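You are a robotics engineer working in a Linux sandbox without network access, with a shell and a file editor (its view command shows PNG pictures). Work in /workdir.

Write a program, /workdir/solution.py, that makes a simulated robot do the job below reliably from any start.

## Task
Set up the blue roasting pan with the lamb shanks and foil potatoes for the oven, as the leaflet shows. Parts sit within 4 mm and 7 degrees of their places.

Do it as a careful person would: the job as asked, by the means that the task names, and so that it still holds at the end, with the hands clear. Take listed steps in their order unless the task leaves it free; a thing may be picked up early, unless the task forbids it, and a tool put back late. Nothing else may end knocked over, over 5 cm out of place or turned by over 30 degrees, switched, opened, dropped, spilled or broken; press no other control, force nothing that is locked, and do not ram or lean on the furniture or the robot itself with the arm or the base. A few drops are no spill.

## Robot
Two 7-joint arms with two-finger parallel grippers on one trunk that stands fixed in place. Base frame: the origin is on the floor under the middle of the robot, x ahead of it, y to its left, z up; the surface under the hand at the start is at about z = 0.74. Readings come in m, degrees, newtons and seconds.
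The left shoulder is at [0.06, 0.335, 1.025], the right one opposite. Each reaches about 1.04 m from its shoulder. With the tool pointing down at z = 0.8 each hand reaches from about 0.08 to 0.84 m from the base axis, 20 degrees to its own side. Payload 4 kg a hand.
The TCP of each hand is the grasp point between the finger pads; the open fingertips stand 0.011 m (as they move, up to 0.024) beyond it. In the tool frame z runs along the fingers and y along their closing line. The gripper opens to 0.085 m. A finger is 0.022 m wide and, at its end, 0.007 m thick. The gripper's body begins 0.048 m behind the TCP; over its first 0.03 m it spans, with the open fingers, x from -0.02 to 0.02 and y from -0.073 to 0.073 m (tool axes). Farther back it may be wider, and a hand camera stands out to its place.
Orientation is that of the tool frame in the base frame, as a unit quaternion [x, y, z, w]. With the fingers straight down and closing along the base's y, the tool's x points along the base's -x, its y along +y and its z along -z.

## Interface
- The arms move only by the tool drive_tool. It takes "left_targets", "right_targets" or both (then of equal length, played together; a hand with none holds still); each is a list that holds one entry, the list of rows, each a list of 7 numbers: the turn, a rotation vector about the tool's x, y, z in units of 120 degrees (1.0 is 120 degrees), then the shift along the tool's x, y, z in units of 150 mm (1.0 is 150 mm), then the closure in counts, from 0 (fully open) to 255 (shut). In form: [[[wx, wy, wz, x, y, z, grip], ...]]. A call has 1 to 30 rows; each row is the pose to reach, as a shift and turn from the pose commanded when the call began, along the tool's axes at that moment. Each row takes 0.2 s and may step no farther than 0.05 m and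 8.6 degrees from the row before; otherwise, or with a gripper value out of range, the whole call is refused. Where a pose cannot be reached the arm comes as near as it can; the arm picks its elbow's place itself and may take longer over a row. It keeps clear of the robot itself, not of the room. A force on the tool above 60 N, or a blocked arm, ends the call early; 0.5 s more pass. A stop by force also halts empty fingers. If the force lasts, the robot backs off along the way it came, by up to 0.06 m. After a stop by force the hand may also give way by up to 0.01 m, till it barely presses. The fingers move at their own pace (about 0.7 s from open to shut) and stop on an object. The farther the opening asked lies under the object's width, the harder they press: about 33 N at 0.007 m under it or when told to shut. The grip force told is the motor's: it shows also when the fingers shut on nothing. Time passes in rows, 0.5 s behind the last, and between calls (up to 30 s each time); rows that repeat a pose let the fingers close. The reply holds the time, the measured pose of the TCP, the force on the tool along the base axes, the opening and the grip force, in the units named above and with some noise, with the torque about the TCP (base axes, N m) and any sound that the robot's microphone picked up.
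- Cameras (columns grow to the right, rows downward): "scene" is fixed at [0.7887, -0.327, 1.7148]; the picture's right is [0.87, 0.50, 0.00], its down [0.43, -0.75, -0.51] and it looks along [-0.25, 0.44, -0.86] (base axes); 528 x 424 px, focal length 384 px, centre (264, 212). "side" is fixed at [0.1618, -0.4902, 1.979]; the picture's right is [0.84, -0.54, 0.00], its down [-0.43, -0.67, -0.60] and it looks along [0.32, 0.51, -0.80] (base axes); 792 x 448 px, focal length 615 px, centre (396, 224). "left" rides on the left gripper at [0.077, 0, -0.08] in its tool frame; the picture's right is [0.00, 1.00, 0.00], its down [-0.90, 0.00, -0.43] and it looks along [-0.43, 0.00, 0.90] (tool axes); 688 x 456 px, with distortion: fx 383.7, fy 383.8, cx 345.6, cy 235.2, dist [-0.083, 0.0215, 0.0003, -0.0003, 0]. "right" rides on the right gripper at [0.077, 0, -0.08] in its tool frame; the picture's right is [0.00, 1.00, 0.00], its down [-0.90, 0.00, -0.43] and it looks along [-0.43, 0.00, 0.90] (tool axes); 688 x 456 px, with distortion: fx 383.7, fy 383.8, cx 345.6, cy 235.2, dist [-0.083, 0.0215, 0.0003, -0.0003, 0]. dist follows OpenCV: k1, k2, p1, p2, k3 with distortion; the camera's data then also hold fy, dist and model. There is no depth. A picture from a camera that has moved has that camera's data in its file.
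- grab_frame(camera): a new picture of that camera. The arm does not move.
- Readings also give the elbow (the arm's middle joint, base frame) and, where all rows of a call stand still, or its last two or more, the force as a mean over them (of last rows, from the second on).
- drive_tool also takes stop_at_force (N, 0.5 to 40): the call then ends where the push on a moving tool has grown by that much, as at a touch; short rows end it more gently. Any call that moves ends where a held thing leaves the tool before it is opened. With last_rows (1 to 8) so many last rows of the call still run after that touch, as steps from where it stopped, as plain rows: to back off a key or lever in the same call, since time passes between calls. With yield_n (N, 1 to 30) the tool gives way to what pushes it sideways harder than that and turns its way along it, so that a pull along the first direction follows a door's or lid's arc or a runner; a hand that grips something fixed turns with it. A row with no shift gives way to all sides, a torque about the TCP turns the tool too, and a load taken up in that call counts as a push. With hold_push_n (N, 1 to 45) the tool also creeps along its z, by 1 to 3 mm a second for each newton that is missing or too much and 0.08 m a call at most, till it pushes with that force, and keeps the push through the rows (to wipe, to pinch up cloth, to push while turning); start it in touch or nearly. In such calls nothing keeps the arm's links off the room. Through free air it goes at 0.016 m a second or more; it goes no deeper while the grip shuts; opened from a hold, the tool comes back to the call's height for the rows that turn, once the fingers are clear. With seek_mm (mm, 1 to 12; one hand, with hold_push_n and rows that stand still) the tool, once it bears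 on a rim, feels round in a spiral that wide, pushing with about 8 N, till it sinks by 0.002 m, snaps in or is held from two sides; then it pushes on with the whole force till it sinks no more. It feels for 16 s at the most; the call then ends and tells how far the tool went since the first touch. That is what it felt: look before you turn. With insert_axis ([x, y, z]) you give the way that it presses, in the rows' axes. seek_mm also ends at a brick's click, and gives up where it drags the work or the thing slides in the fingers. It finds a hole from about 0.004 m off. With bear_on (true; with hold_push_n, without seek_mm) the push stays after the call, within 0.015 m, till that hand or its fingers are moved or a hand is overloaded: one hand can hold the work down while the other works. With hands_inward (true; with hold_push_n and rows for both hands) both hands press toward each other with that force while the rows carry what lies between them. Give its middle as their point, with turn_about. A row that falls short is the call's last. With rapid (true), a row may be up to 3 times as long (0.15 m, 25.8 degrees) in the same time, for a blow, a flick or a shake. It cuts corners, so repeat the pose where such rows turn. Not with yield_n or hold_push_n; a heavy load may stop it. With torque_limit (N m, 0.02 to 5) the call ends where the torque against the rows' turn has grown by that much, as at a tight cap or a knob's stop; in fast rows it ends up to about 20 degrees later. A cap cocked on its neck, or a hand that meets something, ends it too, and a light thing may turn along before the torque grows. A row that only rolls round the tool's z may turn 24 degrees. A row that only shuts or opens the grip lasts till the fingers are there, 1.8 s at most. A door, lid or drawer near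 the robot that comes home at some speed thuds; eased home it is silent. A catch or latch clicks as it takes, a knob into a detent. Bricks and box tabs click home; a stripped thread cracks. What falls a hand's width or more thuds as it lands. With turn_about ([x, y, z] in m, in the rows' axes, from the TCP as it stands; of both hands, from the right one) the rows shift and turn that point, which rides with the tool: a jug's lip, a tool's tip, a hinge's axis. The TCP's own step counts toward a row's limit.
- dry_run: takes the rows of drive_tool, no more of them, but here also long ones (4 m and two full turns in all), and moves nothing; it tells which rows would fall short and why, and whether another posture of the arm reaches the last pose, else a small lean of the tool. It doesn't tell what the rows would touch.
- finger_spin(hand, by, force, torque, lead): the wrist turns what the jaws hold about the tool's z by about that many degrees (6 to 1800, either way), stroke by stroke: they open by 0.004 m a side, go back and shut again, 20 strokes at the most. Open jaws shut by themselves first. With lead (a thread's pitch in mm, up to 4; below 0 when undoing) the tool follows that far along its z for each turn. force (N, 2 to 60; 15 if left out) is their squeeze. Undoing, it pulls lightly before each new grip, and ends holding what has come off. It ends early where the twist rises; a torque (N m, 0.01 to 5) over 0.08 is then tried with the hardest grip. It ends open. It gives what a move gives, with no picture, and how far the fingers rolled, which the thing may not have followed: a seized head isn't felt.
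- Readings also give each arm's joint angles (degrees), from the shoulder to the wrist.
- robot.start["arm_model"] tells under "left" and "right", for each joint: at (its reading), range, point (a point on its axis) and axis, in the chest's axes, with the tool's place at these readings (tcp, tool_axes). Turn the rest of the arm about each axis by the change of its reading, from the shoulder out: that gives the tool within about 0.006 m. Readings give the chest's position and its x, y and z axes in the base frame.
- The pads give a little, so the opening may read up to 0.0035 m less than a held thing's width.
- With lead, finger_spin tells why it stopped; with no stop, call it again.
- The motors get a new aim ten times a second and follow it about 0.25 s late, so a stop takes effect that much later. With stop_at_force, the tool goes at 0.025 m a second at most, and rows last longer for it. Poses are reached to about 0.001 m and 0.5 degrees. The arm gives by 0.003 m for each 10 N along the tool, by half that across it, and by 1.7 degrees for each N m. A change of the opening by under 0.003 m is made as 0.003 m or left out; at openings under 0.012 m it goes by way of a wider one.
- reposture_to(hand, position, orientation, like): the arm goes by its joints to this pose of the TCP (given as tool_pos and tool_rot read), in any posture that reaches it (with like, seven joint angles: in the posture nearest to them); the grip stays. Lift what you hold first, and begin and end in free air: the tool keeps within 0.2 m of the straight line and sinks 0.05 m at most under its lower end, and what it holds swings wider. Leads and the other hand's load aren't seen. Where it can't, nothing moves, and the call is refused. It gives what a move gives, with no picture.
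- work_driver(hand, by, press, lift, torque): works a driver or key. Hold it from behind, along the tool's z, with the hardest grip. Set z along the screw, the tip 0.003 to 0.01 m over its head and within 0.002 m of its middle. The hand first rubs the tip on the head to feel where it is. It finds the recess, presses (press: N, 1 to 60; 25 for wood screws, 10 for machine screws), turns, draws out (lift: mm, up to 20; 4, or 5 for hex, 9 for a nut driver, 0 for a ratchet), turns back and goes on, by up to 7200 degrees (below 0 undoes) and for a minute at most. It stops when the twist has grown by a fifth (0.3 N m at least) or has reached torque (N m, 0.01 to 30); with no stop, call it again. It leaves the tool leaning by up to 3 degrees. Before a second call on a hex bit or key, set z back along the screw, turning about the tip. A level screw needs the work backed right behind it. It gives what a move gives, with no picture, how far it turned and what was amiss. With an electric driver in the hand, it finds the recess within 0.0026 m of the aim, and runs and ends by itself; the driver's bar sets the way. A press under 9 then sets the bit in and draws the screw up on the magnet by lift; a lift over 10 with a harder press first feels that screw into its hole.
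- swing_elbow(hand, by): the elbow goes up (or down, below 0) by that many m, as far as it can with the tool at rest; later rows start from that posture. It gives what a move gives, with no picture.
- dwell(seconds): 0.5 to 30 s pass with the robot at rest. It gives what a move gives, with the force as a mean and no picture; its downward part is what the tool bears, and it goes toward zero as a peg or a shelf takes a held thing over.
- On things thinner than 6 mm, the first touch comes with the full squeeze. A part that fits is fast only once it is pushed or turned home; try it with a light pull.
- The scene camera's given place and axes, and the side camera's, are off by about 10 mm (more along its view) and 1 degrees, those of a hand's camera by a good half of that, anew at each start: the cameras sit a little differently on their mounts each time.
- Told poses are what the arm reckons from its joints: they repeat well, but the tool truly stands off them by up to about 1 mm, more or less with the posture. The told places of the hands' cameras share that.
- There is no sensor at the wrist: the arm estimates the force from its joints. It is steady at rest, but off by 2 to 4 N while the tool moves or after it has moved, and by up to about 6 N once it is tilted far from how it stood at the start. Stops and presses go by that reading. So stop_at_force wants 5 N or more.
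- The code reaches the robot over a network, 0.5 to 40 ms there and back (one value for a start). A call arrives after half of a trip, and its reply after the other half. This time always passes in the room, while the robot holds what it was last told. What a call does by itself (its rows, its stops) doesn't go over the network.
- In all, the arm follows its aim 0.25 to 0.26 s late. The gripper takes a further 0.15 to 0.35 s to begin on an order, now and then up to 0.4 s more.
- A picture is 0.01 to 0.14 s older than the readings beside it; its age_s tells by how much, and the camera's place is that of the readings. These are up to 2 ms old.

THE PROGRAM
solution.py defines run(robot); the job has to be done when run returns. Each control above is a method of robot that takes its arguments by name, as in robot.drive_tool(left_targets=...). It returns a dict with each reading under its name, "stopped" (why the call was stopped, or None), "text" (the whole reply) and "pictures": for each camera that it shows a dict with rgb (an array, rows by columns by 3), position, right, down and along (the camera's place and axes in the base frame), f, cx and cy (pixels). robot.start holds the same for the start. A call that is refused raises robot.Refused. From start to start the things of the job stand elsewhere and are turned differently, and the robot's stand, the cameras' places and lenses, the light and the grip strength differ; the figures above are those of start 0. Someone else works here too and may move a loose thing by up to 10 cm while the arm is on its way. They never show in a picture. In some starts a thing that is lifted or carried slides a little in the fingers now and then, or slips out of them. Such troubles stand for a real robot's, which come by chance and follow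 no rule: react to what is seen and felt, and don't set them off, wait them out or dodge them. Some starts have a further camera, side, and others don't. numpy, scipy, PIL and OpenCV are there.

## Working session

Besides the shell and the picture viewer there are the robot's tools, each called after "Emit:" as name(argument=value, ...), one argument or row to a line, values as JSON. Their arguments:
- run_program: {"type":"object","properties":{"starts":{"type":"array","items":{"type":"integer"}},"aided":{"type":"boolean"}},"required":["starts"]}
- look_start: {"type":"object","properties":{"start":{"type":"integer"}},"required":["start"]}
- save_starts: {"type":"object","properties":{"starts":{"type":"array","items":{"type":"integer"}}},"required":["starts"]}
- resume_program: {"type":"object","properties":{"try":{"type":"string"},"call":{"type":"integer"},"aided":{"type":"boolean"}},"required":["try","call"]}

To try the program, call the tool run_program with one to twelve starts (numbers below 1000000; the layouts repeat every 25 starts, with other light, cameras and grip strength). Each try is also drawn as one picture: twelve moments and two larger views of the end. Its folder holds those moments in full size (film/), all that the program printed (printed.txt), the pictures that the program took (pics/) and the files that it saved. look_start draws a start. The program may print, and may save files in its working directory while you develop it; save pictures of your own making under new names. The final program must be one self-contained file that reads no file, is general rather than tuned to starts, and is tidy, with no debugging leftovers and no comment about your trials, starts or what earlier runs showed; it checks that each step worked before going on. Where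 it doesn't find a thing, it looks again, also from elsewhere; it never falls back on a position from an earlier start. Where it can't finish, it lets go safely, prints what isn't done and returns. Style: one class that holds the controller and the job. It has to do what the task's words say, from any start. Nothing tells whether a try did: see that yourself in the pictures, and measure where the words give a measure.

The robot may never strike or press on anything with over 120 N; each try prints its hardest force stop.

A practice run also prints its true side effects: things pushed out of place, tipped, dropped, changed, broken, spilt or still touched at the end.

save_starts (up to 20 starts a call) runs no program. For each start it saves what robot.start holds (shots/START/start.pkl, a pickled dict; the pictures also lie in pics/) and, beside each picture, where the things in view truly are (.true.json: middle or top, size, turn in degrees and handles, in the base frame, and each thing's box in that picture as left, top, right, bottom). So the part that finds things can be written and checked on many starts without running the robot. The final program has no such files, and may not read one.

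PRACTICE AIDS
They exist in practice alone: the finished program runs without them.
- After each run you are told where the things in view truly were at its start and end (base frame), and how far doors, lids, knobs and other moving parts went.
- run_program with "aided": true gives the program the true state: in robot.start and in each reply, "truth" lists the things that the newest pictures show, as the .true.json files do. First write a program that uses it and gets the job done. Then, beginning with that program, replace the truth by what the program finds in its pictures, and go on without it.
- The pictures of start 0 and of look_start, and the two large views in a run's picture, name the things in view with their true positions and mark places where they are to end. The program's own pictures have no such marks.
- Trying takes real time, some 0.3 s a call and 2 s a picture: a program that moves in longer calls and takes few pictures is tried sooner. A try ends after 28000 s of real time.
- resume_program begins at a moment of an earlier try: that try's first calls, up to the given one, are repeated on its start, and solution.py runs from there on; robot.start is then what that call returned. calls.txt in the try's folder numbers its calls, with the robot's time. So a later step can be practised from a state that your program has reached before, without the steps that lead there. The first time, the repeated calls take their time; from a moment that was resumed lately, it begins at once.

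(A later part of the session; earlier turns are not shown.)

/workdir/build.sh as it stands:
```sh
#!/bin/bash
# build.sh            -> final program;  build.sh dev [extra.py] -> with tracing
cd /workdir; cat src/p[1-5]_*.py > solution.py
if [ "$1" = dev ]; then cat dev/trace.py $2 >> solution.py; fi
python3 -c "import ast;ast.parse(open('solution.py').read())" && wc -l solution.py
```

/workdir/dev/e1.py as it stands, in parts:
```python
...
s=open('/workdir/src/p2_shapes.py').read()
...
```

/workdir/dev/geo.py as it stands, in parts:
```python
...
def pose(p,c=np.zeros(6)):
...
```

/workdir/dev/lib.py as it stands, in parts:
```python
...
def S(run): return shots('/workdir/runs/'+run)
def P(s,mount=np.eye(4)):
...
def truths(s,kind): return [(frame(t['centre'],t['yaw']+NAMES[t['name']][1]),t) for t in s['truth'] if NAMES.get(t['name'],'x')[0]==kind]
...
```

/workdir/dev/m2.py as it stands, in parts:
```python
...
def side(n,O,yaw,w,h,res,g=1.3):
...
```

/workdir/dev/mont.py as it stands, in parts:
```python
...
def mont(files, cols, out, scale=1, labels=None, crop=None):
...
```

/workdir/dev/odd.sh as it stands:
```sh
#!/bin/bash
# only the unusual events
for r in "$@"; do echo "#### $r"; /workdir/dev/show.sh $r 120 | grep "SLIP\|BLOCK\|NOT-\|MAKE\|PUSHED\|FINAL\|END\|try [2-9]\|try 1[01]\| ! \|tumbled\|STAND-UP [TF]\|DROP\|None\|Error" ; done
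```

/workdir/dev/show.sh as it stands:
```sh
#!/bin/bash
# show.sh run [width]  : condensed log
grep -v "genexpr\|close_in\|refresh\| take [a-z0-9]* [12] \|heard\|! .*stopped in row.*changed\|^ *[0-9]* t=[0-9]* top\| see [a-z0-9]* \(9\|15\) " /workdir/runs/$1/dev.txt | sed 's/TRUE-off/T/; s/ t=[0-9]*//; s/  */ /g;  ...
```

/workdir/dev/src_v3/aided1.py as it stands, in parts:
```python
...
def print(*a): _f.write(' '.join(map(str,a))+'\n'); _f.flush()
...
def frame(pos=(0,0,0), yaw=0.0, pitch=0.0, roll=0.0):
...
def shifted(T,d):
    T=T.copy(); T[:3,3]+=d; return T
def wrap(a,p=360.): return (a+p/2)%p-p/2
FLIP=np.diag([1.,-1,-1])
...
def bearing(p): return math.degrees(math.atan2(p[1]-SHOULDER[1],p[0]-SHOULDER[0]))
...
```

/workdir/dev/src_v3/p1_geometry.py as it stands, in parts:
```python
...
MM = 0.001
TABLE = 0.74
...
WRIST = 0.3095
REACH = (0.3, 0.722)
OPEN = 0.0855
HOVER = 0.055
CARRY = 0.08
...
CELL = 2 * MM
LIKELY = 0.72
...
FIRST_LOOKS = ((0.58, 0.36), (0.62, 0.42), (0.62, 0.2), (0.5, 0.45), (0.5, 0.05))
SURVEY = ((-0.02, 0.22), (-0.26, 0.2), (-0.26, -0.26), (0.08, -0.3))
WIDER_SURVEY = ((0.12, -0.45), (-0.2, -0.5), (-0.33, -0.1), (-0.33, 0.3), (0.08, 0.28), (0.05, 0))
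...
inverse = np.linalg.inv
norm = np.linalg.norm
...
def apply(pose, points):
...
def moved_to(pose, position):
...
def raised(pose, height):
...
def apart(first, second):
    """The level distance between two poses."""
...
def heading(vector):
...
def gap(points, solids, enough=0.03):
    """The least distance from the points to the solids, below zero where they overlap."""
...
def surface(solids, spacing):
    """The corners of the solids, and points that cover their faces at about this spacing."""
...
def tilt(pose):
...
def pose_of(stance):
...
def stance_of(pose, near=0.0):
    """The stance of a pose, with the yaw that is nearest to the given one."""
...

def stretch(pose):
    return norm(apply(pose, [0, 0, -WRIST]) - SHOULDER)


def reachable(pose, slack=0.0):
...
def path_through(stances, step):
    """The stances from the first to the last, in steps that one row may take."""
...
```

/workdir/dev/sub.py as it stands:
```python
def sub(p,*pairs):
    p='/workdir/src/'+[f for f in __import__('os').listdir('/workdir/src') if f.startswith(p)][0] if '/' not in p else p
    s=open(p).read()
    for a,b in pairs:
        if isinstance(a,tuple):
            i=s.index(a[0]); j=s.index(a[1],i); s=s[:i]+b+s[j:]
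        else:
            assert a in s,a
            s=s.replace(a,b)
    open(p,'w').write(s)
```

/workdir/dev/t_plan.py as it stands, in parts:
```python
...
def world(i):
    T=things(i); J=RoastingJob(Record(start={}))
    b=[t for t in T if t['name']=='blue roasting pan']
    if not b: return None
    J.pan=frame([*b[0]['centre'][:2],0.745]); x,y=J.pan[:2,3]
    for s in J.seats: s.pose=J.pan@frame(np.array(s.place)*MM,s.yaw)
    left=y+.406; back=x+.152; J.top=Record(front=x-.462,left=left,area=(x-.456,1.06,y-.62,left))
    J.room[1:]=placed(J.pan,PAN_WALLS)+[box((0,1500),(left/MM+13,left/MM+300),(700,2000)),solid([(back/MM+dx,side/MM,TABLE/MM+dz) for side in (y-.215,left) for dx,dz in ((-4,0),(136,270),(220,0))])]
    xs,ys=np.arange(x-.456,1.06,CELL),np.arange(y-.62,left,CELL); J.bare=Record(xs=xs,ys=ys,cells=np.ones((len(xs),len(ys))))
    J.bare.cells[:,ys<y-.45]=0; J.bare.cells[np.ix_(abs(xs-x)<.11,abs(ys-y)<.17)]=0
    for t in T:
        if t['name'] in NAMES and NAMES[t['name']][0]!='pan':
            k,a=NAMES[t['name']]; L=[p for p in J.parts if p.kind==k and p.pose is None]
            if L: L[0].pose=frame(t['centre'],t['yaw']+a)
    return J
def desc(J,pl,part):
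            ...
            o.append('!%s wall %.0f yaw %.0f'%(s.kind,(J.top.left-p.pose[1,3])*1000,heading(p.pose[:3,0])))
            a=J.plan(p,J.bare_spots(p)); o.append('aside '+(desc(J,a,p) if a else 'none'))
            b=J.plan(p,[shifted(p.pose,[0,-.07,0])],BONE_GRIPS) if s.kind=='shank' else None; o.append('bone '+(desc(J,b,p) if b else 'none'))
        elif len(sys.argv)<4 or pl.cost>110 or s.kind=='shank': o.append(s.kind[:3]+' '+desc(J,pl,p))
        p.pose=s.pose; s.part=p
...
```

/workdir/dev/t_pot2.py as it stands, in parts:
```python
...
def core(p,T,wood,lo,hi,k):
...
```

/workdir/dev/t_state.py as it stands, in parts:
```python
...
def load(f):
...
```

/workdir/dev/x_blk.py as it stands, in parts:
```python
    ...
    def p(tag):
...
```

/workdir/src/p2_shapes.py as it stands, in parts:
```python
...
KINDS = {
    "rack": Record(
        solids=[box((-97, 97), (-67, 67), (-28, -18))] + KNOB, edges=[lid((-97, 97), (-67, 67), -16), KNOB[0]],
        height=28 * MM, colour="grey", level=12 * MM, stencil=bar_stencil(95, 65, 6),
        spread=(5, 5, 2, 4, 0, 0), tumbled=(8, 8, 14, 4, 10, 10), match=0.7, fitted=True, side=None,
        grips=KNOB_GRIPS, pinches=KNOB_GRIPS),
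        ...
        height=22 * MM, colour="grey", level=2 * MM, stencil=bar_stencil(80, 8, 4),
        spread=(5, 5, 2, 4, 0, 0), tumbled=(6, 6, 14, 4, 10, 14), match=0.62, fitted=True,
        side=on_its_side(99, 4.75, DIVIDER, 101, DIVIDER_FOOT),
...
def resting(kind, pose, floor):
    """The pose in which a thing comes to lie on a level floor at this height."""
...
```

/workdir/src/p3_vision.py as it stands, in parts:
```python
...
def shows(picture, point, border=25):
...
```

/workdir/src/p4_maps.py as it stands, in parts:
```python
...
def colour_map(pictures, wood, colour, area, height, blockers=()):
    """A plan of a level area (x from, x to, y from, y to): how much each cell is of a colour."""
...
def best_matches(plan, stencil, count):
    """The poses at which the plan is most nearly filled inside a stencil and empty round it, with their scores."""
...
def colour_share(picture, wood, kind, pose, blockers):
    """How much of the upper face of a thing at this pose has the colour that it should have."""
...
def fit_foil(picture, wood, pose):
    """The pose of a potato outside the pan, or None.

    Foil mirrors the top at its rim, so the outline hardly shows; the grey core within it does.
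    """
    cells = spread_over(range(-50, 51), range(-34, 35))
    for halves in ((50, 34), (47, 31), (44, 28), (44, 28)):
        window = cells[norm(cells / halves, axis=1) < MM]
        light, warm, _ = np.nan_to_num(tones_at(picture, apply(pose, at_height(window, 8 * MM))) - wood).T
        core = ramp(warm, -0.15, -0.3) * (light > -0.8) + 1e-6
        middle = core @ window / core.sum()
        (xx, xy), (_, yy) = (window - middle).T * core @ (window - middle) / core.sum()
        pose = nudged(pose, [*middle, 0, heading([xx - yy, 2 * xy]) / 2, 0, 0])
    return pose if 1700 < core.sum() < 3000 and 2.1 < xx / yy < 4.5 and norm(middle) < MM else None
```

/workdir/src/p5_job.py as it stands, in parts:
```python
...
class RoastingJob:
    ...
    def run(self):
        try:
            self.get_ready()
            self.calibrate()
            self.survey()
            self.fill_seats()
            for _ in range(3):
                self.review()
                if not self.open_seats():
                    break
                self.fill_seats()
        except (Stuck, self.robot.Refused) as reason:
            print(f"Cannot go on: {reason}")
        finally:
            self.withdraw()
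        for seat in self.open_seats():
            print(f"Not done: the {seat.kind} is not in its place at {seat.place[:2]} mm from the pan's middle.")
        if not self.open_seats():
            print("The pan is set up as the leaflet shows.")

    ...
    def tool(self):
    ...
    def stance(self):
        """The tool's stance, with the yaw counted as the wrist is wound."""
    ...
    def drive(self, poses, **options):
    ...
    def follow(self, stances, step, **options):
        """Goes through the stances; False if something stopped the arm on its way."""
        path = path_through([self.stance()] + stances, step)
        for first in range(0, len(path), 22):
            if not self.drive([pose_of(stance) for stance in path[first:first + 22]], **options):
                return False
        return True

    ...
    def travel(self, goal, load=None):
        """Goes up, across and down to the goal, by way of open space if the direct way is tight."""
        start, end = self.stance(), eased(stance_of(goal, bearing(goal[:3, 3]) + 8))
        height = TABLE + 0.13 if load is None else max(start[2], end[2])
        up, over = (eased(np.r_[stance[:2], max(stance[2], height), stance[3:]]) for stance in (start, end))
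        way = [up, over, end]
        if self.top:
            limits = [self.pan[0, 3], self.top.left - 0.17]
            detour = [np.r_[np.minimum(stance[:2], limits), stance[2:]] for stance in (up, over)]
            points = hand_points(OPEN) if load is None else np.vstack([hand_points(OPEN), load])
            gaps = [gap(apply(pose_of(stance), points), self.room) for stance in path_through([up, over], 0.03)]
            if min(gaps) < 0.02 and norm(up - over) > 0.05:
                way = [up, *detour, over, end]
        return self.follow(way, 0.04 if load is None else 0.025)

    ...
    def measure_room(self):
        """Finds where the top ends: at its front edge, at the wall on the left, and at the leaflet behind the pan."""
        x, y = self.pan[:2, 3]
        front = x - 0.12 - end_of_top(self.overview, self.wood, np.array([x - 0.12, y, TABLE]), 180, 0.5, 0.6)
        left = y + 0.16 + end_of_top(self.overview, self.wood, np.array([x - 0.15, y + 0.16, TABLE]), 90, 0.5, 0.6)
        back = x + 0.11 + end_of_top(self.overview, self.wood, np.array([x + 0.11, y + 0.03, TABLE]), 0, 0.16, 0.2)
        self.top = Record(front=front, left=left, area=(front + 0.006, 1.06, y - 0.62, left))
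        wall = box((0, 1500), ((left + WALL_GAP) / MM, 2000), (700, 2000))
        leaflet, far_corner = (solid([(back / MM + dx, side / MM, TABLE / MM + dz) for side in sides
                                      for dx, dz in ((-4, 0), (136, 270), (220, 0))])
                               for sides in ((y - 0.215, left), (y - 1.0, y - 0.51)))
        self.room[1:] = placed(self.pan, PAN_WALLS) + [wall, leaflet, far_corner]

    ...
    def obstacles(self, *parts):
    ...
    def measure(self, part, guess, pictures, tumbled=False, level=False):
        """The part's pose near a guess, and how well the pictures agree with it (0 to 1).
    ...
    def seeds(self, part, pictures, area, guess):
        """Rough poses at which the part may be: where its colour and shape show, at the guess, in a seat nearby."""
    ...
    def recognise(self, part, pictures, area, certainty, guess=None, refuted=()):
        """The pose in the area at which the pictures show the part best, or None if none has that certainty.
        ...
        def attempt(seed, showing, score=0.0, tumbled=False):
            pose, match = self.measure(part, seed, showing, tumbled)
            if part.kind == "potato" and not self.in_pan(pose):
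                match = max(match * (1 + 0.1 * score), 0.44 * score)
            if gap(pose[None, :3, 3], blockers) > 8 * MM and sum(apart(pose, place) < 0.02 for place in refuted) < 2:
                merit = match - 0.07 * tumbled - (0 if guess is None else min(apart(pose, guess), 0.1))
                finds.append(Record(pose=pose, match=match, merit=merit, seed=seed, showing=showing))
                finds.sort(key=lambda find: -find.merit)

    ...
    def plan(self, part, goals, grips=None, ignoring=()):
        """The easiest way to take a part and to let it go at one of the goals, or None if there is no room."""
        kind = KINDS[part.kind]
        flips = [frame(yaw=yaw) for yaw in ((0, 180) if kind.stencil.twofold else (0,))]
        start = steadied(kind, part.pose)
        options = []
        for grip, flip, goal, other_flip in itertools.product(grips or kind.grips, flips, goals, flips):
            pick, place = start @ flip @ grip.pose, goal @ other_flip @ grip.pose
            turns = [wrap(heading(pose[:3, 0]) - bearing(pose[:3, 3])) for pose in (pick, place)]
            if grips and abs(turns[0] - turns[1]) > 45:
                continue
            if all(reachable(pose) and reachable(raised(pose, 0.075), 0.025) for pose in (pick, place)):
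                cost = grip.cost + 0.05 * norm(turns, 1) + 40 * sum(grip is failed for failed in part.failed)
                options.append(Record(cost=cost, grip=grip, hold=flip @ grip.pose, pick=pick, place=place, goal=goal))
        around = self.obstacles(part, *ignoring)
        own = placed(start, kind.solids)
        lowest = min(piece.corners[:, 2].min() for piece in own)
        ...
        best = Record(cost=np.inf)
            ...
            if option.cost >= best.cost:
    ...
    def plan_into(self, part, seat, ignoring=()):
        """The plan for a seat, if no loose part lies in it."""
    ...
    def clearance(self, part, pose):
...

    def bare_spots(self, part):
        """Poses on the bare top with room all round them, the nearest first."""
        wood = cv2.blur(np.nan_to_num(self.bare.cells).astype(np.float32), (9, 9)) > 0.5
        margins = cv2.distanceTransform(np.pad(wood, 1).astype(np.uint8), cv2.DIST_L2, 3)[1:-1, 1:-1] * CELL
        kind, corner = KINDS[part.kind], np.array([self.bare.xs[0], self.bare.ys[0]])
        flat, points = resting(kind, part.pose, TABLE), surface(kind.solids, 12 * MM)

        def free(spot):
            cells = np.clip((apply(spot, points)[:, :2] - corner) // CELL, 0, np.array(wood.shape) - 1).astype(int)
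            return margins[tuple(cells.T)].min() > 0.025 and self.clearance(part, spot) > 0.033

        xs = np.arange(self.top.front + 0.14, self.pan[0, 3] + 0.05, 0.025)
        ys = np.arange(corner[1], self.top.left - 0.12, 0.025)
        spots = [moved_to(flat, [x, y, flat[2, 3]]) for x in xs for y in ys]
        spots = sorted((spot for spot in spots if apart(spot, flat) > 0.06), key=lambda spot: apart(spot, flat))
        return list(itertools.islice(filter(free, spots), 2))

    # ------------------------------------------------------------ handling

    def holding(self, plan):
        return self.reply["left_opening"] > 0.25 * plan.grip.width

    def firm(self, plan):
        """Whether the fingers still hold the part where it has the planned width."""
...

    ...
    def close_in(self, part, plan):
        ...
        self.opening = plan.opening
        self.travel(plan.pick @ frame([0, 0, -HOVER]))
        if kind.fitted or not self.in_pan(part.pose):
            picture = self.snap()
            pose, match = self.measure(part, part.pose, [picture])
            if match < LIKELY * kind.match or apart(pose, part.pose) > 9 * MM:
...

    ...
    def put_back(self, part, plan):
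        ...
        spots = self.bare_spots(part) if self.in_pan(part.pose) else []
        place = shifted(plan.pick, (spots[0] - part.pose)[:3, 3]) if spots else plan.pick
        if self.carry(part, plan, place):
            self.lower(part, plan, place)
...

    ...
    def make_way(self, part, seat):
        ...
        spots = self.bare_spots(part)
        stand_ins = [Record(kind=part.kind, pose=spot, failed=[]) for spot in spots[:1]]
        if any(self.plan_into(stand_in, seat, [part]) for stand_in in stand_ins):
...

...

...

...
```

```bash
cd /workdir/dev; cat > e.py <<'EOF'
from sub import sub
sub('p1',
("SURVEY = ((-0.02, 0.22), (-0.26, 0.2), (-0.26, -0.26), (0.08, -0.3))","SURVEY = ((-0.02, 0.22), (-0.26, 0.2), (-0.24, -0.03), (-0.26, -0.26), (0.08, -0.3))"),
("REACH = (0.3, 0.722)\n","REACH = (0.3, 0.722)\nTWIST = 140\n"),
("""def stretch(pose):""",'''def twist(pose):
    """About how far the wrist is wound at this pose."""
    return wrap(stance_of(pose)[3] - bearing(pose[:3, 3]))


def stretch(pose):'''),
("def wrap(",'''def angle_between(first, second):
    return math.degrees(Rotation.from_matrix((inverse(first) @ second)[:3, :3]).magnitude())


def wrap('''),
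)
sub('p2',
("tumbled=(6, 6, 14, 4, 10, 14), match=0.62","tumbled=(6, 6, 14, 4, 10, 14), match=0.68"),
("tumbled=(8, 8, 14, 4, 10, 10), match=0.7,","tumbled=(8, 8, 14, 4, 10, 10), match=0.74,"))
sub('p4',
("the grey core within it does.","the bright grey core within it does."),
("    return pose if 1700 < core.sum() < 3000 and 2.1 < xx / yy < 4.5 and norm(middle) < MM else None",
"""    shaped = 1700 < core.sum() < 3000 and 2.1 < xx / yy < 4.5 and norm(middle) < MM
    return pose if shaped and core @ light / core.sum() > -0.2 else None"""))
sub('p5',
("""        for first in range(0, len(path), 22):
            if not self.drive([pose_of(stance) for stance in path[first:first + 22]], **options):
""","""        for first in range(0, len(path), 20):
            rows = path_through([self.stance()] + path[first:first + 20], step)
            if not self.drive([pose_of(stance) for stance in rows], **options):
"""),
("bearing(goal[:3, 3]) + 8))","bearing(goal[:3, 3])))"),
("""            turns = [wrap(heading(pose[:3, 0]) - bearing(pose[:3, 3])) for pose in (pick, place)]
            if grips and abs(turns[0] - turns[1]) > 45:
                continue
            if all(reachable(pose) and reachable(raised(pose, 0.075), 0.025) for pose in (pick, place)):
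""","""            if not all(reachable(pose) and reachable(raised(pose, 0.075), 0.025) for pose in (pick, place)):
                continue
            turns = twist(pick), twist(place)
            if norm(turns, np.inf) < TWIST and (not grips or abs(turns[0] - turns[1]) < 45):
"""),
("""        self.travel(plan.pick @ frame([0, 0, -HOVER]))
""","""        self.travel(plan.pick @ frame([0, 0, -HOVER]))
        if angle_between(self.tool(), plan.pick) > 6:
            return False
"""),
("""            if gap(pose[None, :3, 3], blockers) > 8 * MM and sum(apart(pose, place) < 0.02 for place in refuted) < 2:
""","""            possible = pose[1, 3] > self.top.right and gap(pose[None, :3, 3], blockers) > 8 * MM
            if possible and sum(apart(pose, place) < 0.02 for place in refuted) < 2:
"""),
("self.top = Record(front=front, left=left, area=","self.top = Record(front=front, left=left, right=y - 0.56, area="),
(("    def bare_spots(","    # ------------------------------------------------------------ handling"),'''    def bare_spots(self, part):
        """Poses on the bare top with room all round them, the nearest first.

        For a shank that points the wrong way they are a quarter turn on, as the wrist may not manage a half turn.
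        """
        wood = cv2.blur(np.nan_to_num(self.bare.cells).astype(np.float32), (9, 9)) > 0.5
        margins = cv2.distanceTransform(np.pad(wood, 1).astype(np.uint8), cv2.DIST_L2, 3)[1:-1, 1:-1] * CELL
        kind, corner = KINDS[part.kind], np.array([self.bare.xs[0], self.bare.ys[0]])
        flat, points = resting(kind, part.pose, TABLE), surface(kind.solids, 12 * MM)

        def free(spot):
            cells = np.clip((apply(spot, points)[:, :2] - corner) // CELL, 0, np.array(wood.shape) - 1).astype(int)
            return margins[tuple(cells.T)].min() > 0.025 and self.clearance(part, spot) > 0.033

        places = itertools.product(np.arange(self.top.front + 0.14, self.pan[0, 3] + 0.05, 0.025),
                                   np.arange(self.top.right + 0.1, self.top.left - 0.12, 0.025), [flat[2, 3]])
        spots = [moved_to(flat, place) for place in places]
        spots = sorted((spot for spot in spots if apart(spot, flat) > 0.06), key=lambda spot: apart(spot, flat))
        turns = (0,) if kind.stencil.twofold or flat[:3, 0] @ self.pan[:3, 0] > -0.5 else (90, -90, 0)
        return [spot for turn in turns
                for spot in itertools.islice(filter(free, (spot @ frame(yaw=turn) for spot in spots)), 2)]

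'''),
("for spot in spots[:1]]","for spot in spots[::2]]"),
("""        place = shifted(plan.pick, (spots[0] - part.pose)[:3, 3]) if spots else plan.pick
""","""        place = shifted(plan.pick, (spots[-1] - part.pose)[:3, 3]) if spots else plan.pick
"""),
("        for _ in range(3):\n            arrived","        for _ in range(4):\n            arrived"),
)
sub('/workdir/dev/t_plan.py',("J.top=Record(front=x-.462,","J.top=Record(right=y-.56,front=x-.462,"),
("o.append('aside '+(desc(J,a,p) if a else 'none'))","o.append('aside '+(desc(J,a,p)+' yaw %.0f'%heading(a.goal[:3,0]) if a else 'none'))\n            if a: p.pose=a.goal; c=J.plan_into(p,s); o.append('then '+(desc(J,c,p) if c else 'none'))"),
("pl.cost>110 or s.kind=='shank'","pl.cost>135"))
EOF
python3 e.py; cat layouts.py | head -20; timeout 560 python3 t_plan.py $(seq 0 24) | cut -c1-260
```

```text
import json,pickle,numpy as np
def things(i):
    th={}
    for c in ['scene','side','left','right']:
        try: d=json.load(open(f'/workdir/shots/{i}/pics/000_{c}.true.json'))
        except: continue
        for t in d['things']: th[(t['name'],tuple(t['centre']))]=t
    return [th[k] for k in sorted(th)]
if __name__=='__main__':
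  for i in range(27):
    T=things(i); s=''
    for n,a in [('blue roasting pan','P'),('pan divider','D'),('bone rest','B'),('potato rack','R'),('lamb shank','S'),('foil-wrapped potato','p'),('leaflet','L')]:
        for t in T:
            if t['name']==n: s+=f" {a}({t['centre'][0]*1000:.0f},{t['centre'][1]*1000:.0f}" + (f",{t['yaw']:.0f})" if a not in 'p' else ')')+('' if t['foot_top_z'][0]==0.74 else '^')+('' if t['tilt']==0 else f"T{t['tilt']}")
    print(i,s)
  print({(t['name'],tuple(t['size'])) for i in range(40) for t in things(i)})
  for i in range(0,40,3):
    s=pickle.load(open(f'shots/{i}/start.pkl','rb')); p=s['pictures']['left']; print(i,p['rgb'].shape,p['f'],p['cx'],p['cy'],p.get('dist'),p.get('model'),s['chest position'],list(s['pictures']),s['left_joint angles'])
0  4s
1  4s
2  4s
3  5s
4  5s
5 no pan
6 !shank wall 196 yaw -152 | aside d0 c6 x-24 w56 o74 r74 (0,0) yaw -152 | then none | bone d0 c9 x41 w17 o34 r34 (0,0) | !shank wall 63 yaw -174 | aside d0 c15 x-24 w56 o74 r74 (0,-10) yaw -174 | then none | bone d0 c16 x41 w17 o34 r34 (0,0) | pot d0 c139 x0 
7 sha d15 c165 x-24 w56 o74 r60 (10,0) 5s
8 no pan
9 !shank wall 15 yaw 178 | aside none | bone d0 c52 x41 w17 o26 r34 (0,-30) 7s
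10  4s
11 no pan
12 !shank wall 38 yaw 177 | aside d0 c31 x-24 w56 o74 r74 (0,-25) yaw 177 | then none | bone d0 c12 x41 w17 o34 r34 (0,0) 4s
13  4s
14 no pan
15  4s
16 !shank wall 16 yaw 0 | aside none | bone d0 c56 x41 w17 o34 r34 (15,38) 4s
17  4s
18  4s
19 no pan
20  4s
21  4s
22 no pan
23 !shank wall 184 yaw -177 | aside d0 c7 x-24 w56 o74 r74 (0,0) yaw -177 | then none | bone d0 c10 x41 w17 o34 r34 (0,0) 4s
24 no pan
```

```bash
cd /workdir/dev; cat > e.py <<'EOF'
from sub import sub
sub('p5',("else (90, -90, 0)","else (90, -90)"),("(spots[-1] - part.pose)","(spots[0] - part.pose)"))
EOF
python3 e.py; timeout 560 python3 t_plan.py 6 12 23 9 | cut -c1-460; cd ..; ./build.sh dev
```

```text
6 !shank wall 196 yaw -152 | aside d0 c9 x-24 w56 o74 r74 (0,0) yaw -62 | then d0 c72 x-24 w56 o74 r74 (10,29) | bone d0 c17 x41 w17 o34 r34 (0,0) | !shank wall 63 yaw -174 | aside d0 c17 x-24 w56 o74 r74 (0,-10) yaw -84 | then d15 c125 x-24 w56 o74 r60 (0,0) | bone d0 c15 x41 w17 o34 r34 (0,0) | pot d0 c139 x0 w51 o68 r54 (0,-20) 6s
12 !shank wall 38 yaw 177 | aside d0 c36 x-24 w56 o74 r74 (0,-25) yaw 87 | then d15 c122 x-24 w56 o74 r60 (0,0) | bone d0 c14 x41 w17 o34 r34 (0,0) 4s
23 !shank wall 184 yaw -177 | aside d0 c9 x-24 w56 o74 r74 (0,0) yaw -87 | then d15 c125 x-24 w56 o74 r60 (0,0) | bone d0 c16 x41 w17 o34 r34 (0,0) 4s
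9 !shank wall 15 yaw 178 | aside none | bone d0 c52 x41 w17 o26 r34 (0,-30) 6s
1548 solution.py
```

Emit:
run_program(
  starts=[119,123,106,112],
  aided=true,
)

```text
start 119: the program ran to its end; ended at 332 s after 179 calls; force stops 0; side effects: none; picture: runs/023_start119/film.png
truly, at the start (base frame, m): pan divider middle [0.41, 0.596, 0.762], turned 8.0 degrees; bone rest middle [0.528, 0.45, 0.761], turned 109.0 degrees; potato rack middle [0.848, 0.116, 0.768], turned 18.0 degrees; lamb shank middle [0.706, 0.758, 0.779], turned 6.0 degrees; lamb shank middle [0.709, 0.666, 0.779], turned -1.0 degrees; foil-wrapped potato middle [0.683, 0.162, 0.764], turned -19.0 degrees; foil-wrapped potato middle [0.483, 0.038, 0.764], turned 2.0 degrees; foil-wrapped potato middle [0.523, 0.163, 0.764], turned 160.0 degrees; foil-wrapped potato middle [0.463, 0.282, 0.764], turned 76.0 degrees; blue roasting pan middle [0.73, 0.415, 0.766], turned -90.0 degrees; red meat board middle [0.707, 0.712, 0.745], turned -88.0 degrees; flame ring middle [0.63, -0.12, 0.746], turned -90.0 degrees; gas knob middle [0.563, -0.21, 0.752], turned -90.0 degrees
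truly, at the end (base frame, m): pan divider middle [0.729, 0.415, 0.767], turned -90.0 degrees; bone rest middle [0.776, 0.491, 0.766], turned -90.0 degrees; potato rack middle [0.73, 0.339, 0.773], turned 90.0 degrees; lamb shank middle [0.73, 0.459, 0.774], turned 0.0 degrees; lamb shank middle [0.73, 0.525, 0.774], turned 0.0 degrees; foil-wrapped potato middle [0.779, 0.306, 0.773], turned 0.0 degrees; foil-wrapped potato middle [0.682, 0.371, 0.773], turned 0.0 degrees; foil-wrapped potato middle [0.682, 0.304, 0.773], turned 180.0 degrees; foil-wrapped potato middle [0.776, 0.372, 0.773], turned -2.0 degrees; blue roasting pan middle [0.73, 0.415, 0.766], turned -90.0 degrees; gas jet middle [0.565, -0.27, 0.749], turned -90.0 degrees; gas knob middle [0.563, -0.21, 0.752], turned -90.0 degrees
The pan is set up as the leaflet shows.

start 123: the program ran to its end; ended at 390 s after 222 calls; force stops 0; side effects: none; picture: runs/023_start123/film.png
truly, at the start (base frame, m): pan divider middle [0.587, 0.306, 0.762], turned 5.0 degrees; bone rest middle [0.522, 0.391, 0.761], turned 100.0 degrees; potato rack middle [0.87, -0.007, 0.768], turned 90.0 degrees; lamb shank middle [0.509, 0.537, 0.769], turned -177.0 degrees; lamb shank middle [0.683, 0.672, 0.779], turned -5.0 degrees; foil-wrapped potato middle [0.505, 0.226, 0.764], turned 121.0 degrees; foil-wrapped potato middle [0.504, -0.102, 0.764], turned -87.0 degrees; foil-wrapped potato middle [0.685, 0.023, 0.764], turned 163.0 degrees; foil-wrapped potato middle [0.528, 0.021, 0.764], turned 160.0 degrees; blue roasting pan middle [0.73, 0.315, 0.766], turned -90.0 degrees; flame ring middle [0.63, -0.22, 0.746], turned -90.0 degrees; gas knob middle [0.563, -0.31, 0.752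], turned -90.0 degrees
truly, at the end (base frame, m): pan divider middle [0.731, 0.315, 0.767], turned 90.0 degrees; bone rest middle [0.776, 0.392, 0.766], turned -90.0 degrees; potato rack middle [0.731, 0.238, 0.773], turned 90.0 degrees; lamb shank middle [0.731, 0.36, 0.774], turned 0.0 degrees; lamb shank middle [0.73, 0.424, 0.774], turned 0.0 degrees; foil-wrapped potato middle [0.776, 0.207, 0.774], turned 0.0 degrees; foil-wrapped potato middle [0.681, 0.272, 0.773], turned -2.0 degrees; foil-wrapped potato middle [0.681, 0.203, 0.773], turned 177.0 degrees; foil-wrapped potato middle [0.778, 0.271, 0.773], turned 177.0 degrees; blue roasting pan middle [0.73, 0.315, 0.766], turned -90.0 degrees; gas knob middle [0.563, -0.31, 0.752], turned -90.0 degrees
The pan is set up as the leaflet shows.

start 106: the program ran to its end; ended at 435 s after 246 calls; force stops 0; side effects: none; picture: runs/023_start106/film.png
truly, at the start (base frame, m): pan divider middle [0.482, 0.346, 0.762], turned -4.0 degrees; bone rest middle [0.397, 0.437, 0.761], turned -126.0 degrees; potato rack middle [0.818, 0.037, 0.768], turned -6.0 degrees; lamb shank middle [0.593, 0.709, 0.779], turned -174.0 degrees; lamb shank middle [0.356, 0.575, 0.769], turned -152.0 degrees; foil-wrapped potato middle [0.391, 0.253, 0.764], turned 100.0 degrees; foil-wrapped potato middle [0.444, 0.09, 0.764], turned 159.0 degrees; foil-wrapped potato middle [0.557, 0.143, 0.764], turned -1.0 degrees; foil-wrapped potato middle [0.592, 0.045, 0.764], turned 34.0 degrees; blue roasting pan middle [0.68, 0.365, 0.766], turned -90.0 degrees; flame ring middle [0.58, -0.17, 0.746], turned -90.0 degrees; gas knob middle [0.513, -0.26, 0.752], turned -90.0 degrees; red meat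 board middle [0.655, 0.652, 0.745], turned -90.0 degrees
truly, at the end (base frame, m): pan divider middle [0.681, 0.366, 0.767], turned -90.0 degrees; bone rest middle [0.726, 0.441, 0.766], turned -90.0 degrees; potato rack middle [0.68, 0.289, 0.773], turned 91.0 degrees; lamb shank middle [0.681, 0.408, 0.774], turned 0.0 degrees; lamb shank middle [0.68, 0.474, 0.774], turned 0.0 degrees; foil-wrapped potato middle [0.727, 0.321, 0.773], turned 178.0 degrees; foil-wrapped potato middle [0.728, 0.255, 0.773], turned 180.0 degrees; foil-wrapped potato middle [0.631, 0.32, 0.773], turned -1.0 degrees; foil-wrapped potato middle [0.632, 0.255, 0.773], turned -1.0 degrees; inner crown middle [0.513, -0.447, 0.748], turned -90.0 degrees; blue roasting pan middle [0.68, 0.365, 0.766], turned -90.0 degrees; flame cap middle [0.508, -0.533, 0.747], turned -90.0 degrees; gas knob middle [0.513, -0.26, 0.752], turned -90.0 degrees
The pan is set up as the leaflet shows.

start 112: the program ran to its end; ended at 362 s after 202 calls; force stops 0; side effects: none; picture: runs/023_start112/film.png
truly, at the start (base frame, m): pan divider middle [0.416, 0.412, 0.762], turned -86.0 degrees; bone rest middle [0.354, 0.621, 0.761], turned -99.0 degrees; potato rack middle [0.846, 0.107, 0.768], turned 15.0 degrees; lamb shank middle [0.673, 0.783, 0.779], turned 177.0 degrees; lamb shank middle [0.678, 0.668, 0.779], turned -5.0 degrees; foil-wrapped potato middle [0.597, 0.113, 0.764], turned -179.0 degrees; foil-wrapped potato middle [0.406, 0.145, 0.764], turned 143.0 degrees; foil-wrapped potato middle [0.49, 0.334, 0.764], turned -77.0 degrees; foil-wrapped potato middle [0.626, 0.032, 0.764], turned 178.0 degrees; flame cap middle [0.508, -0.483, 0.747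], turned -90.0 degrees; inner crown middle [0.513, -0.397, 0.748], turned -90.0 degrees; pot support middle [0.569, -0.629, 0.787], turned -90.0 degrees; ring cover middle [0.616, -0.515, 0.746], turned -90.0 degrees; pot support middle [0.615, -0.629, 0.787], turned -90.0 degrees; pot support middle [0.661, -0.629, 0.787], turned -90.0 degrees; gas ring body middle [0.702, -0.325, 0.778], turned -90.0 degrees
truly, at the end (base frame, m): pan divider middle [0.679, 0.416, 0.767], turned -90.0 degrees; bone rest middle [0.726, 0.491, 0.766], turned -90.0 degrees; potato rack middle [0.679, 0.337, 0.773], turned 90.0 degrees; lamb shank middle [0.679, 0.457, 0.774], turned 1.0 degrees; lamb shank middle [0.68, 0.522, 0.774], turned 0.0 degrees; foil-wrapped potato middle [0.727, 0.371, 0.773], turned -176.0 degrees; foil-wrapped potato middle [0.632, 0.303, 0.773], turned 180.0 degrees; foil-wrapped potato middle [0.728, 0.305, 0.773], turned 180.0 degrees; foil-wrapped potato middle [0.631, 0.369, 0.773], turned -180.0 degrees; inner crown middle [0.513, -0.397, 0.748], turned -90.0 degrees; flame cap middle [0.508, -0.483, 0.747], turned -90.0 degrees; blue roasting pan middle [0.68, 0.415, 0.766], turned -90.0 degrees; gas jet middle [0.515, -0.27, 0.749], turned -90.0 degrees; gas knob middle [0.513, -0.21, 0.752], turned -90.0 degrees; ring cover middle [0.616, -0.515, 0.746], turned -90.0 degrees; pot support middle [0.615, -0.629, 0.787], turned -90.0 degrees
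The pan is set up as the leaflet shows.
```

```bash
cd /workdir; dev/odd.sh 023_start119 023_start123 023_start106 023_start112
```

```text
#### 023_start119
 ! 46 stopped in row 4 : the held thing left the tool
 46 SLIPPED 0.0 [-204.8 43.7 120.1] -71.1 T [-0.7 -1.2 -80.5] -0 tilt 0
 50 == seat rest (46, 76, 21) try 2 cpu 12
 ! 61 the left tool went since the first touch: [-0.0015, -0.001, 0.0002]
 ! 61 stopped in row 2 : it sank and bears again, or is held from two sides
FINAL div(-1,0) res(0,0) rac(0,1) sha(0,1) sha(0,1) pot(1,1) pot(0,-1) pot(-2,1) pot(0,0)
END t 331.6 calls 179 pics 41 open 0 tries [1, 2, 1, 1, 1, 1, 1, 1, 1]
#### 023_start123
 23 see divider8 10 0.72 None m0.00 other 0.41 
 33 see divider8 5 0.72 None m0.00 other 0.49 
 33 see divider8 5 0.72 None m0.00 other 0.49 
 97 tumbled shank1 [-47.3 356.9 34.] -5.4 T [0.4 -0.7 -0.] 0 tilt 0
113 MAKE-WAY shank2
127 == seat shank (0, 43, 29) try 2 cpu 21
 ! 147 stopped in row 4 : the held thing left the tool
148 SLIPPED 0.0 [-219. -85.4 172.8] -57.9 T [19.4 26.2 -139.2] -11 tilt 47
154 == seat potato (48, -110, 28) try 2 cpu 24
FINAL div(1,0) res(0,1) rac(1,-0) sha(0,-0) sha(1,2) pot(-2,2) pot(-1,-2) pot(0,0) pot(-1,1)
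END t 390.4 calls 222 pics 57 open 0 tries [1, 1, 1, 1, 2, 2, 1, 1, 1]
#### 023_start106
 ! 46 stopped in row 4 : the held thing left the tool
 46 SLIPPED 0.0 [-283.4 70.9 121.3] 53.7 T [0.6 -0.2 -80.2] 0 tilt 0
 50 == seat rest (46, 76, 21) try 2 cpu 11
 ! 56 stopped in row 4 : the held thing left the tool
 56 SLIPPED 0.0 [-282.5 70.1 121.] 53.5 T [-2.3 0.1 -79.9] -0 tilt 0
 60 == seat rest (46, 76, 21) try 3 cpu 11
 77 NOT-TAKEN 0.0401 T [-36.6 65. -51.6] 1 tilt 0
 81 == seat rack (0, -77, 28) try 2 cpu 13
 96 MAKE-WAY shank1
110 == seat shank (0, 109, 29) try 2 cpu 15
126 MAKE-WAY shank2
141 == seat shank (0, 43, 29) try 2 cpu 19
166 PUSHED rack (0, -77, 28) [0. 2. 0.] drive_tool set_fingers let_go let_go
 ! 195 stopped in row 4 : the held thing left the tool
195 SLIPPED 0.012 [-288.5 -112. 112.9] -76.1 T [-0.8 -4.6 -79.3] -3 tilt 2
199 == seat potato (48, -44, 28) try 2 cpu 27
 ! 206 stopped in row 1 : the held thing left the tool
207 SLIPPED 0.0 [-281.3 -111.7 173.8] -75.6 T [-16.8 2.8 -140.2] -12 tilt 0
211 == seat potato (48, -44, 28) try 3 cpu 28
FINAL div(1,1) res(-0,0) rac(0,1) sha(0,-0) sha(1,-0) pot(-0,0) pot(-0,0) pot(-1,0) pot(-1,-1)
END t 435.3 calls 246 pics 54 open 0 tries [1, 3, 2, 2, 2, 1, 1, 3, 1]
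#### 023_start112
 87 MAKE-WAY shank2
103 == seat shank (0, 43, 29) try 2 cpu 16
131 == seat potato (48, -110, 28) try 2 cpu 20
140 == seat potato (48, -110, 28) try 3 cpu 21
FINAL div(-1,1) res(-0,0) rac(-1,-1) sha(0,-2) sha(-1,-1) pot(-0,0) pot(-0,-2) pot(-1,0) pot(-1,-2)
END t 361.8 calls 202 pics 43 open 0 tries [1, 1, 1, 1, 2, 3, 1, 1, 1]
```

```bash
cd /workdir/dev; cat t_state.py; cat > t_surv.py <<'EOF'
from t_state import *
run=sys.argv[1]; kind=sys.argv[2]
J=load('/workdir/runs/%s/state_survey.pkl'%run)
sh=S(run); pics=[P(s,J.mount) for s in sh[:10]]
part=[p for p in J.parts if p.kind==kind][0]
T=[truths(s,kind) for s in sh[:10] if truths(s,kind)][0][0][0]; print('true',(T-J.pan)[:3,3]*1000,heading(T[:3,0]))
part.pose=None
for seed,score in J.seeds(part,pics,J.top.area,None):
    print((seed-J.pan)[:3,3]*1000,round(heading(seed[:3,0])),round(tilt(seed)),round(score,2))
for k,p in enumerate(pics):
    if shows(p,T[:3,3]): print(k,round(apart(p.pose,T),3),J.measure(part,T,[p])[1],colour_share(p,J.wood,KINDS[kind],T,J.obstacles(part)[1:]))
plan=colour_map(pics,J.wood,'grey',J.top.area,TABLE+KINDS[kind].level,J.obstacles(part)[1:])
im=(np.nan_to_num(plan.cells,nan=0.3)[::-1,::-1]*255).astype(np.uint8)
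im=cv2.cvtColor(im,cv2.COLOR_GRAY2RGB); im=cv2.resize(im,(688,456))
mont([im,pic(sh[7])['rgb']],2,'../view/a.png',1.0)
EOF
timeout 200 python3 t_surv.py 023_start123 divider
```

```text
from lib import *
exec(open('/workdir/src/p5_job.py').read())
from t_plan import desc
def load(f):
    d=pickle.load(open(f,'rb')); J=RoastingJob(Record(start={}))
    for k in ('pan','top','room','bare','wood','mount'): setattr(J,k,d[k])
    for p,(k,T) in zip(J.parts,d['parts']): p.pose=T
    for s,i in zip(J.seats,d['seats']): s.pose=J.pan@frame(np.array(s.place)*MM,s.yaw); s.part=None if i is None else J.parts[i]
    return J
if __name__=='__main__':
    for f in sorted(glob.glob('/workdir/runs/014_*/state_survey.pkl')):
        J=load(f); t=time.time()
        print(f[14:25],[(p.kind[:3],[tuple(((s-J.pan)[:2,3]*1000).round().astype(int).tolist()) for s in J.bare_spots(p)][:1]) for p in J.parts if p.kind!='potato' or p is J.parts[3]],round(time.time()-t,1))
true [-143.02   -9.76   17.  ] 95.0
[-148.    0.   -3.] 95 99 0.47
[-148.    0.   -3.] -85 99 0.47
[-144.  -36.   -3.] 95 99 0.43
[-144.  -36.   -3.] -85 99 0.43
[32. 72. -3.] 90 0 0.43
[ 160. -584.   -3.] 80 0 0.4
[ 160. -584.   -3.] 65 99 0.4
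[ 160. -584.   -3.] -115 99 0.4
[100. -72.  -3.] 85 0 0.36
[-28. 140.  -3.] 5 0 0.32
[68. 88. -3.] 85 0 0.32
0 0.059 0.8195575597669374 0.9988846412071815
1 0.148 0.9163371742127948 1.0
2 0.156 0.9387388297143139 1.0
4 0.239 0.0 nan
6 0.24 0.8930185597785764 0.978018907400278
7 0.093 0.9140470364967677 1.0
8 0.281 0.8919803861066185 1.0
```

View /workdir/view/a.png

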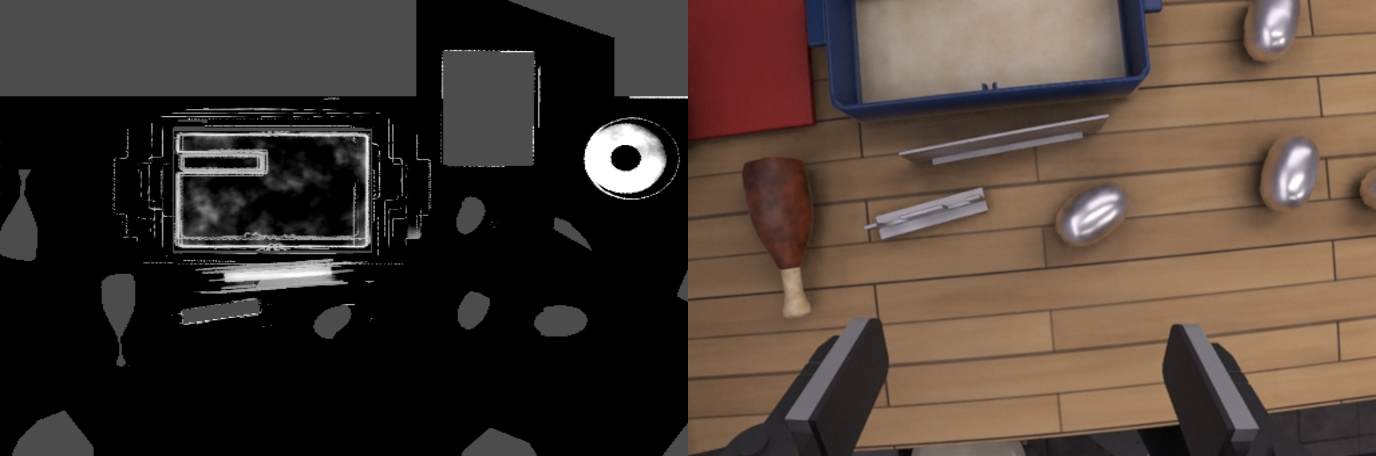

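```bash
cd /workdir/dev; cat > e.py <<'EOF'
from sub import sub
sub('p5',("""            seeds += [(pose @ frame(yaw=yaw, roll=kind.side.roll), score)
                      for pose, score in best_matches(plan, kind.side.stencil, 3) for yaw in (0, 180)]
""","""            postures = [frame()] + [frame(yaw=yaw, roll=kind.side.roll) for yaw in (0, 180)]
            seeds += [(pose @ posture, score)
                      for pose, score in best_matches(plan, kind.side.stencil, 3) for posture in postures]
"""))
EOF
python3 e.py; cat > t_surv2.py <<'EOF'
from t_state import *
import os
for run in sorted(os.listdir('/workdir/runs')):
    if not any(run.startswith(a) for a in sys.argv[1:]): continue
    J=load('/workdir/runs/%s/state_survey.pkl'%run); J.top.right=J.pan[1,3]-.56
    sh=[s for s in S(run) if s['n']<=22 and 'locate' not in s['tag']]; pics=[P(s,J.mount) for s in sh]
    for p in J.parts: p.pose=None
    o=[]
    for p in J.parts:
        p.pose=J.recognise(p,pics,J.top.area,LIKELY)
        e=999 if p.pose is None else min(apart(T,p.pose) for s in sh for T,t in truths(s,p.kind))*1000
        if e>8: o.append((p.kind,round(e)))
    print(run,o)
EOF
timeout 550 python3 t_surv2.py 019 021 023
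```

```text
019_start11 []
019_start16 []
019_start17 []
019_start5 []
019_start8 []
019_start9 [('potato', 999)]
021_start119 []
021_start123 []
023_start106 []
023_start112 []
023_start119 []
023_start123 []
```

```bash
cd /workdir; ./build.sh dev
```

```text
1549 solution.py
```

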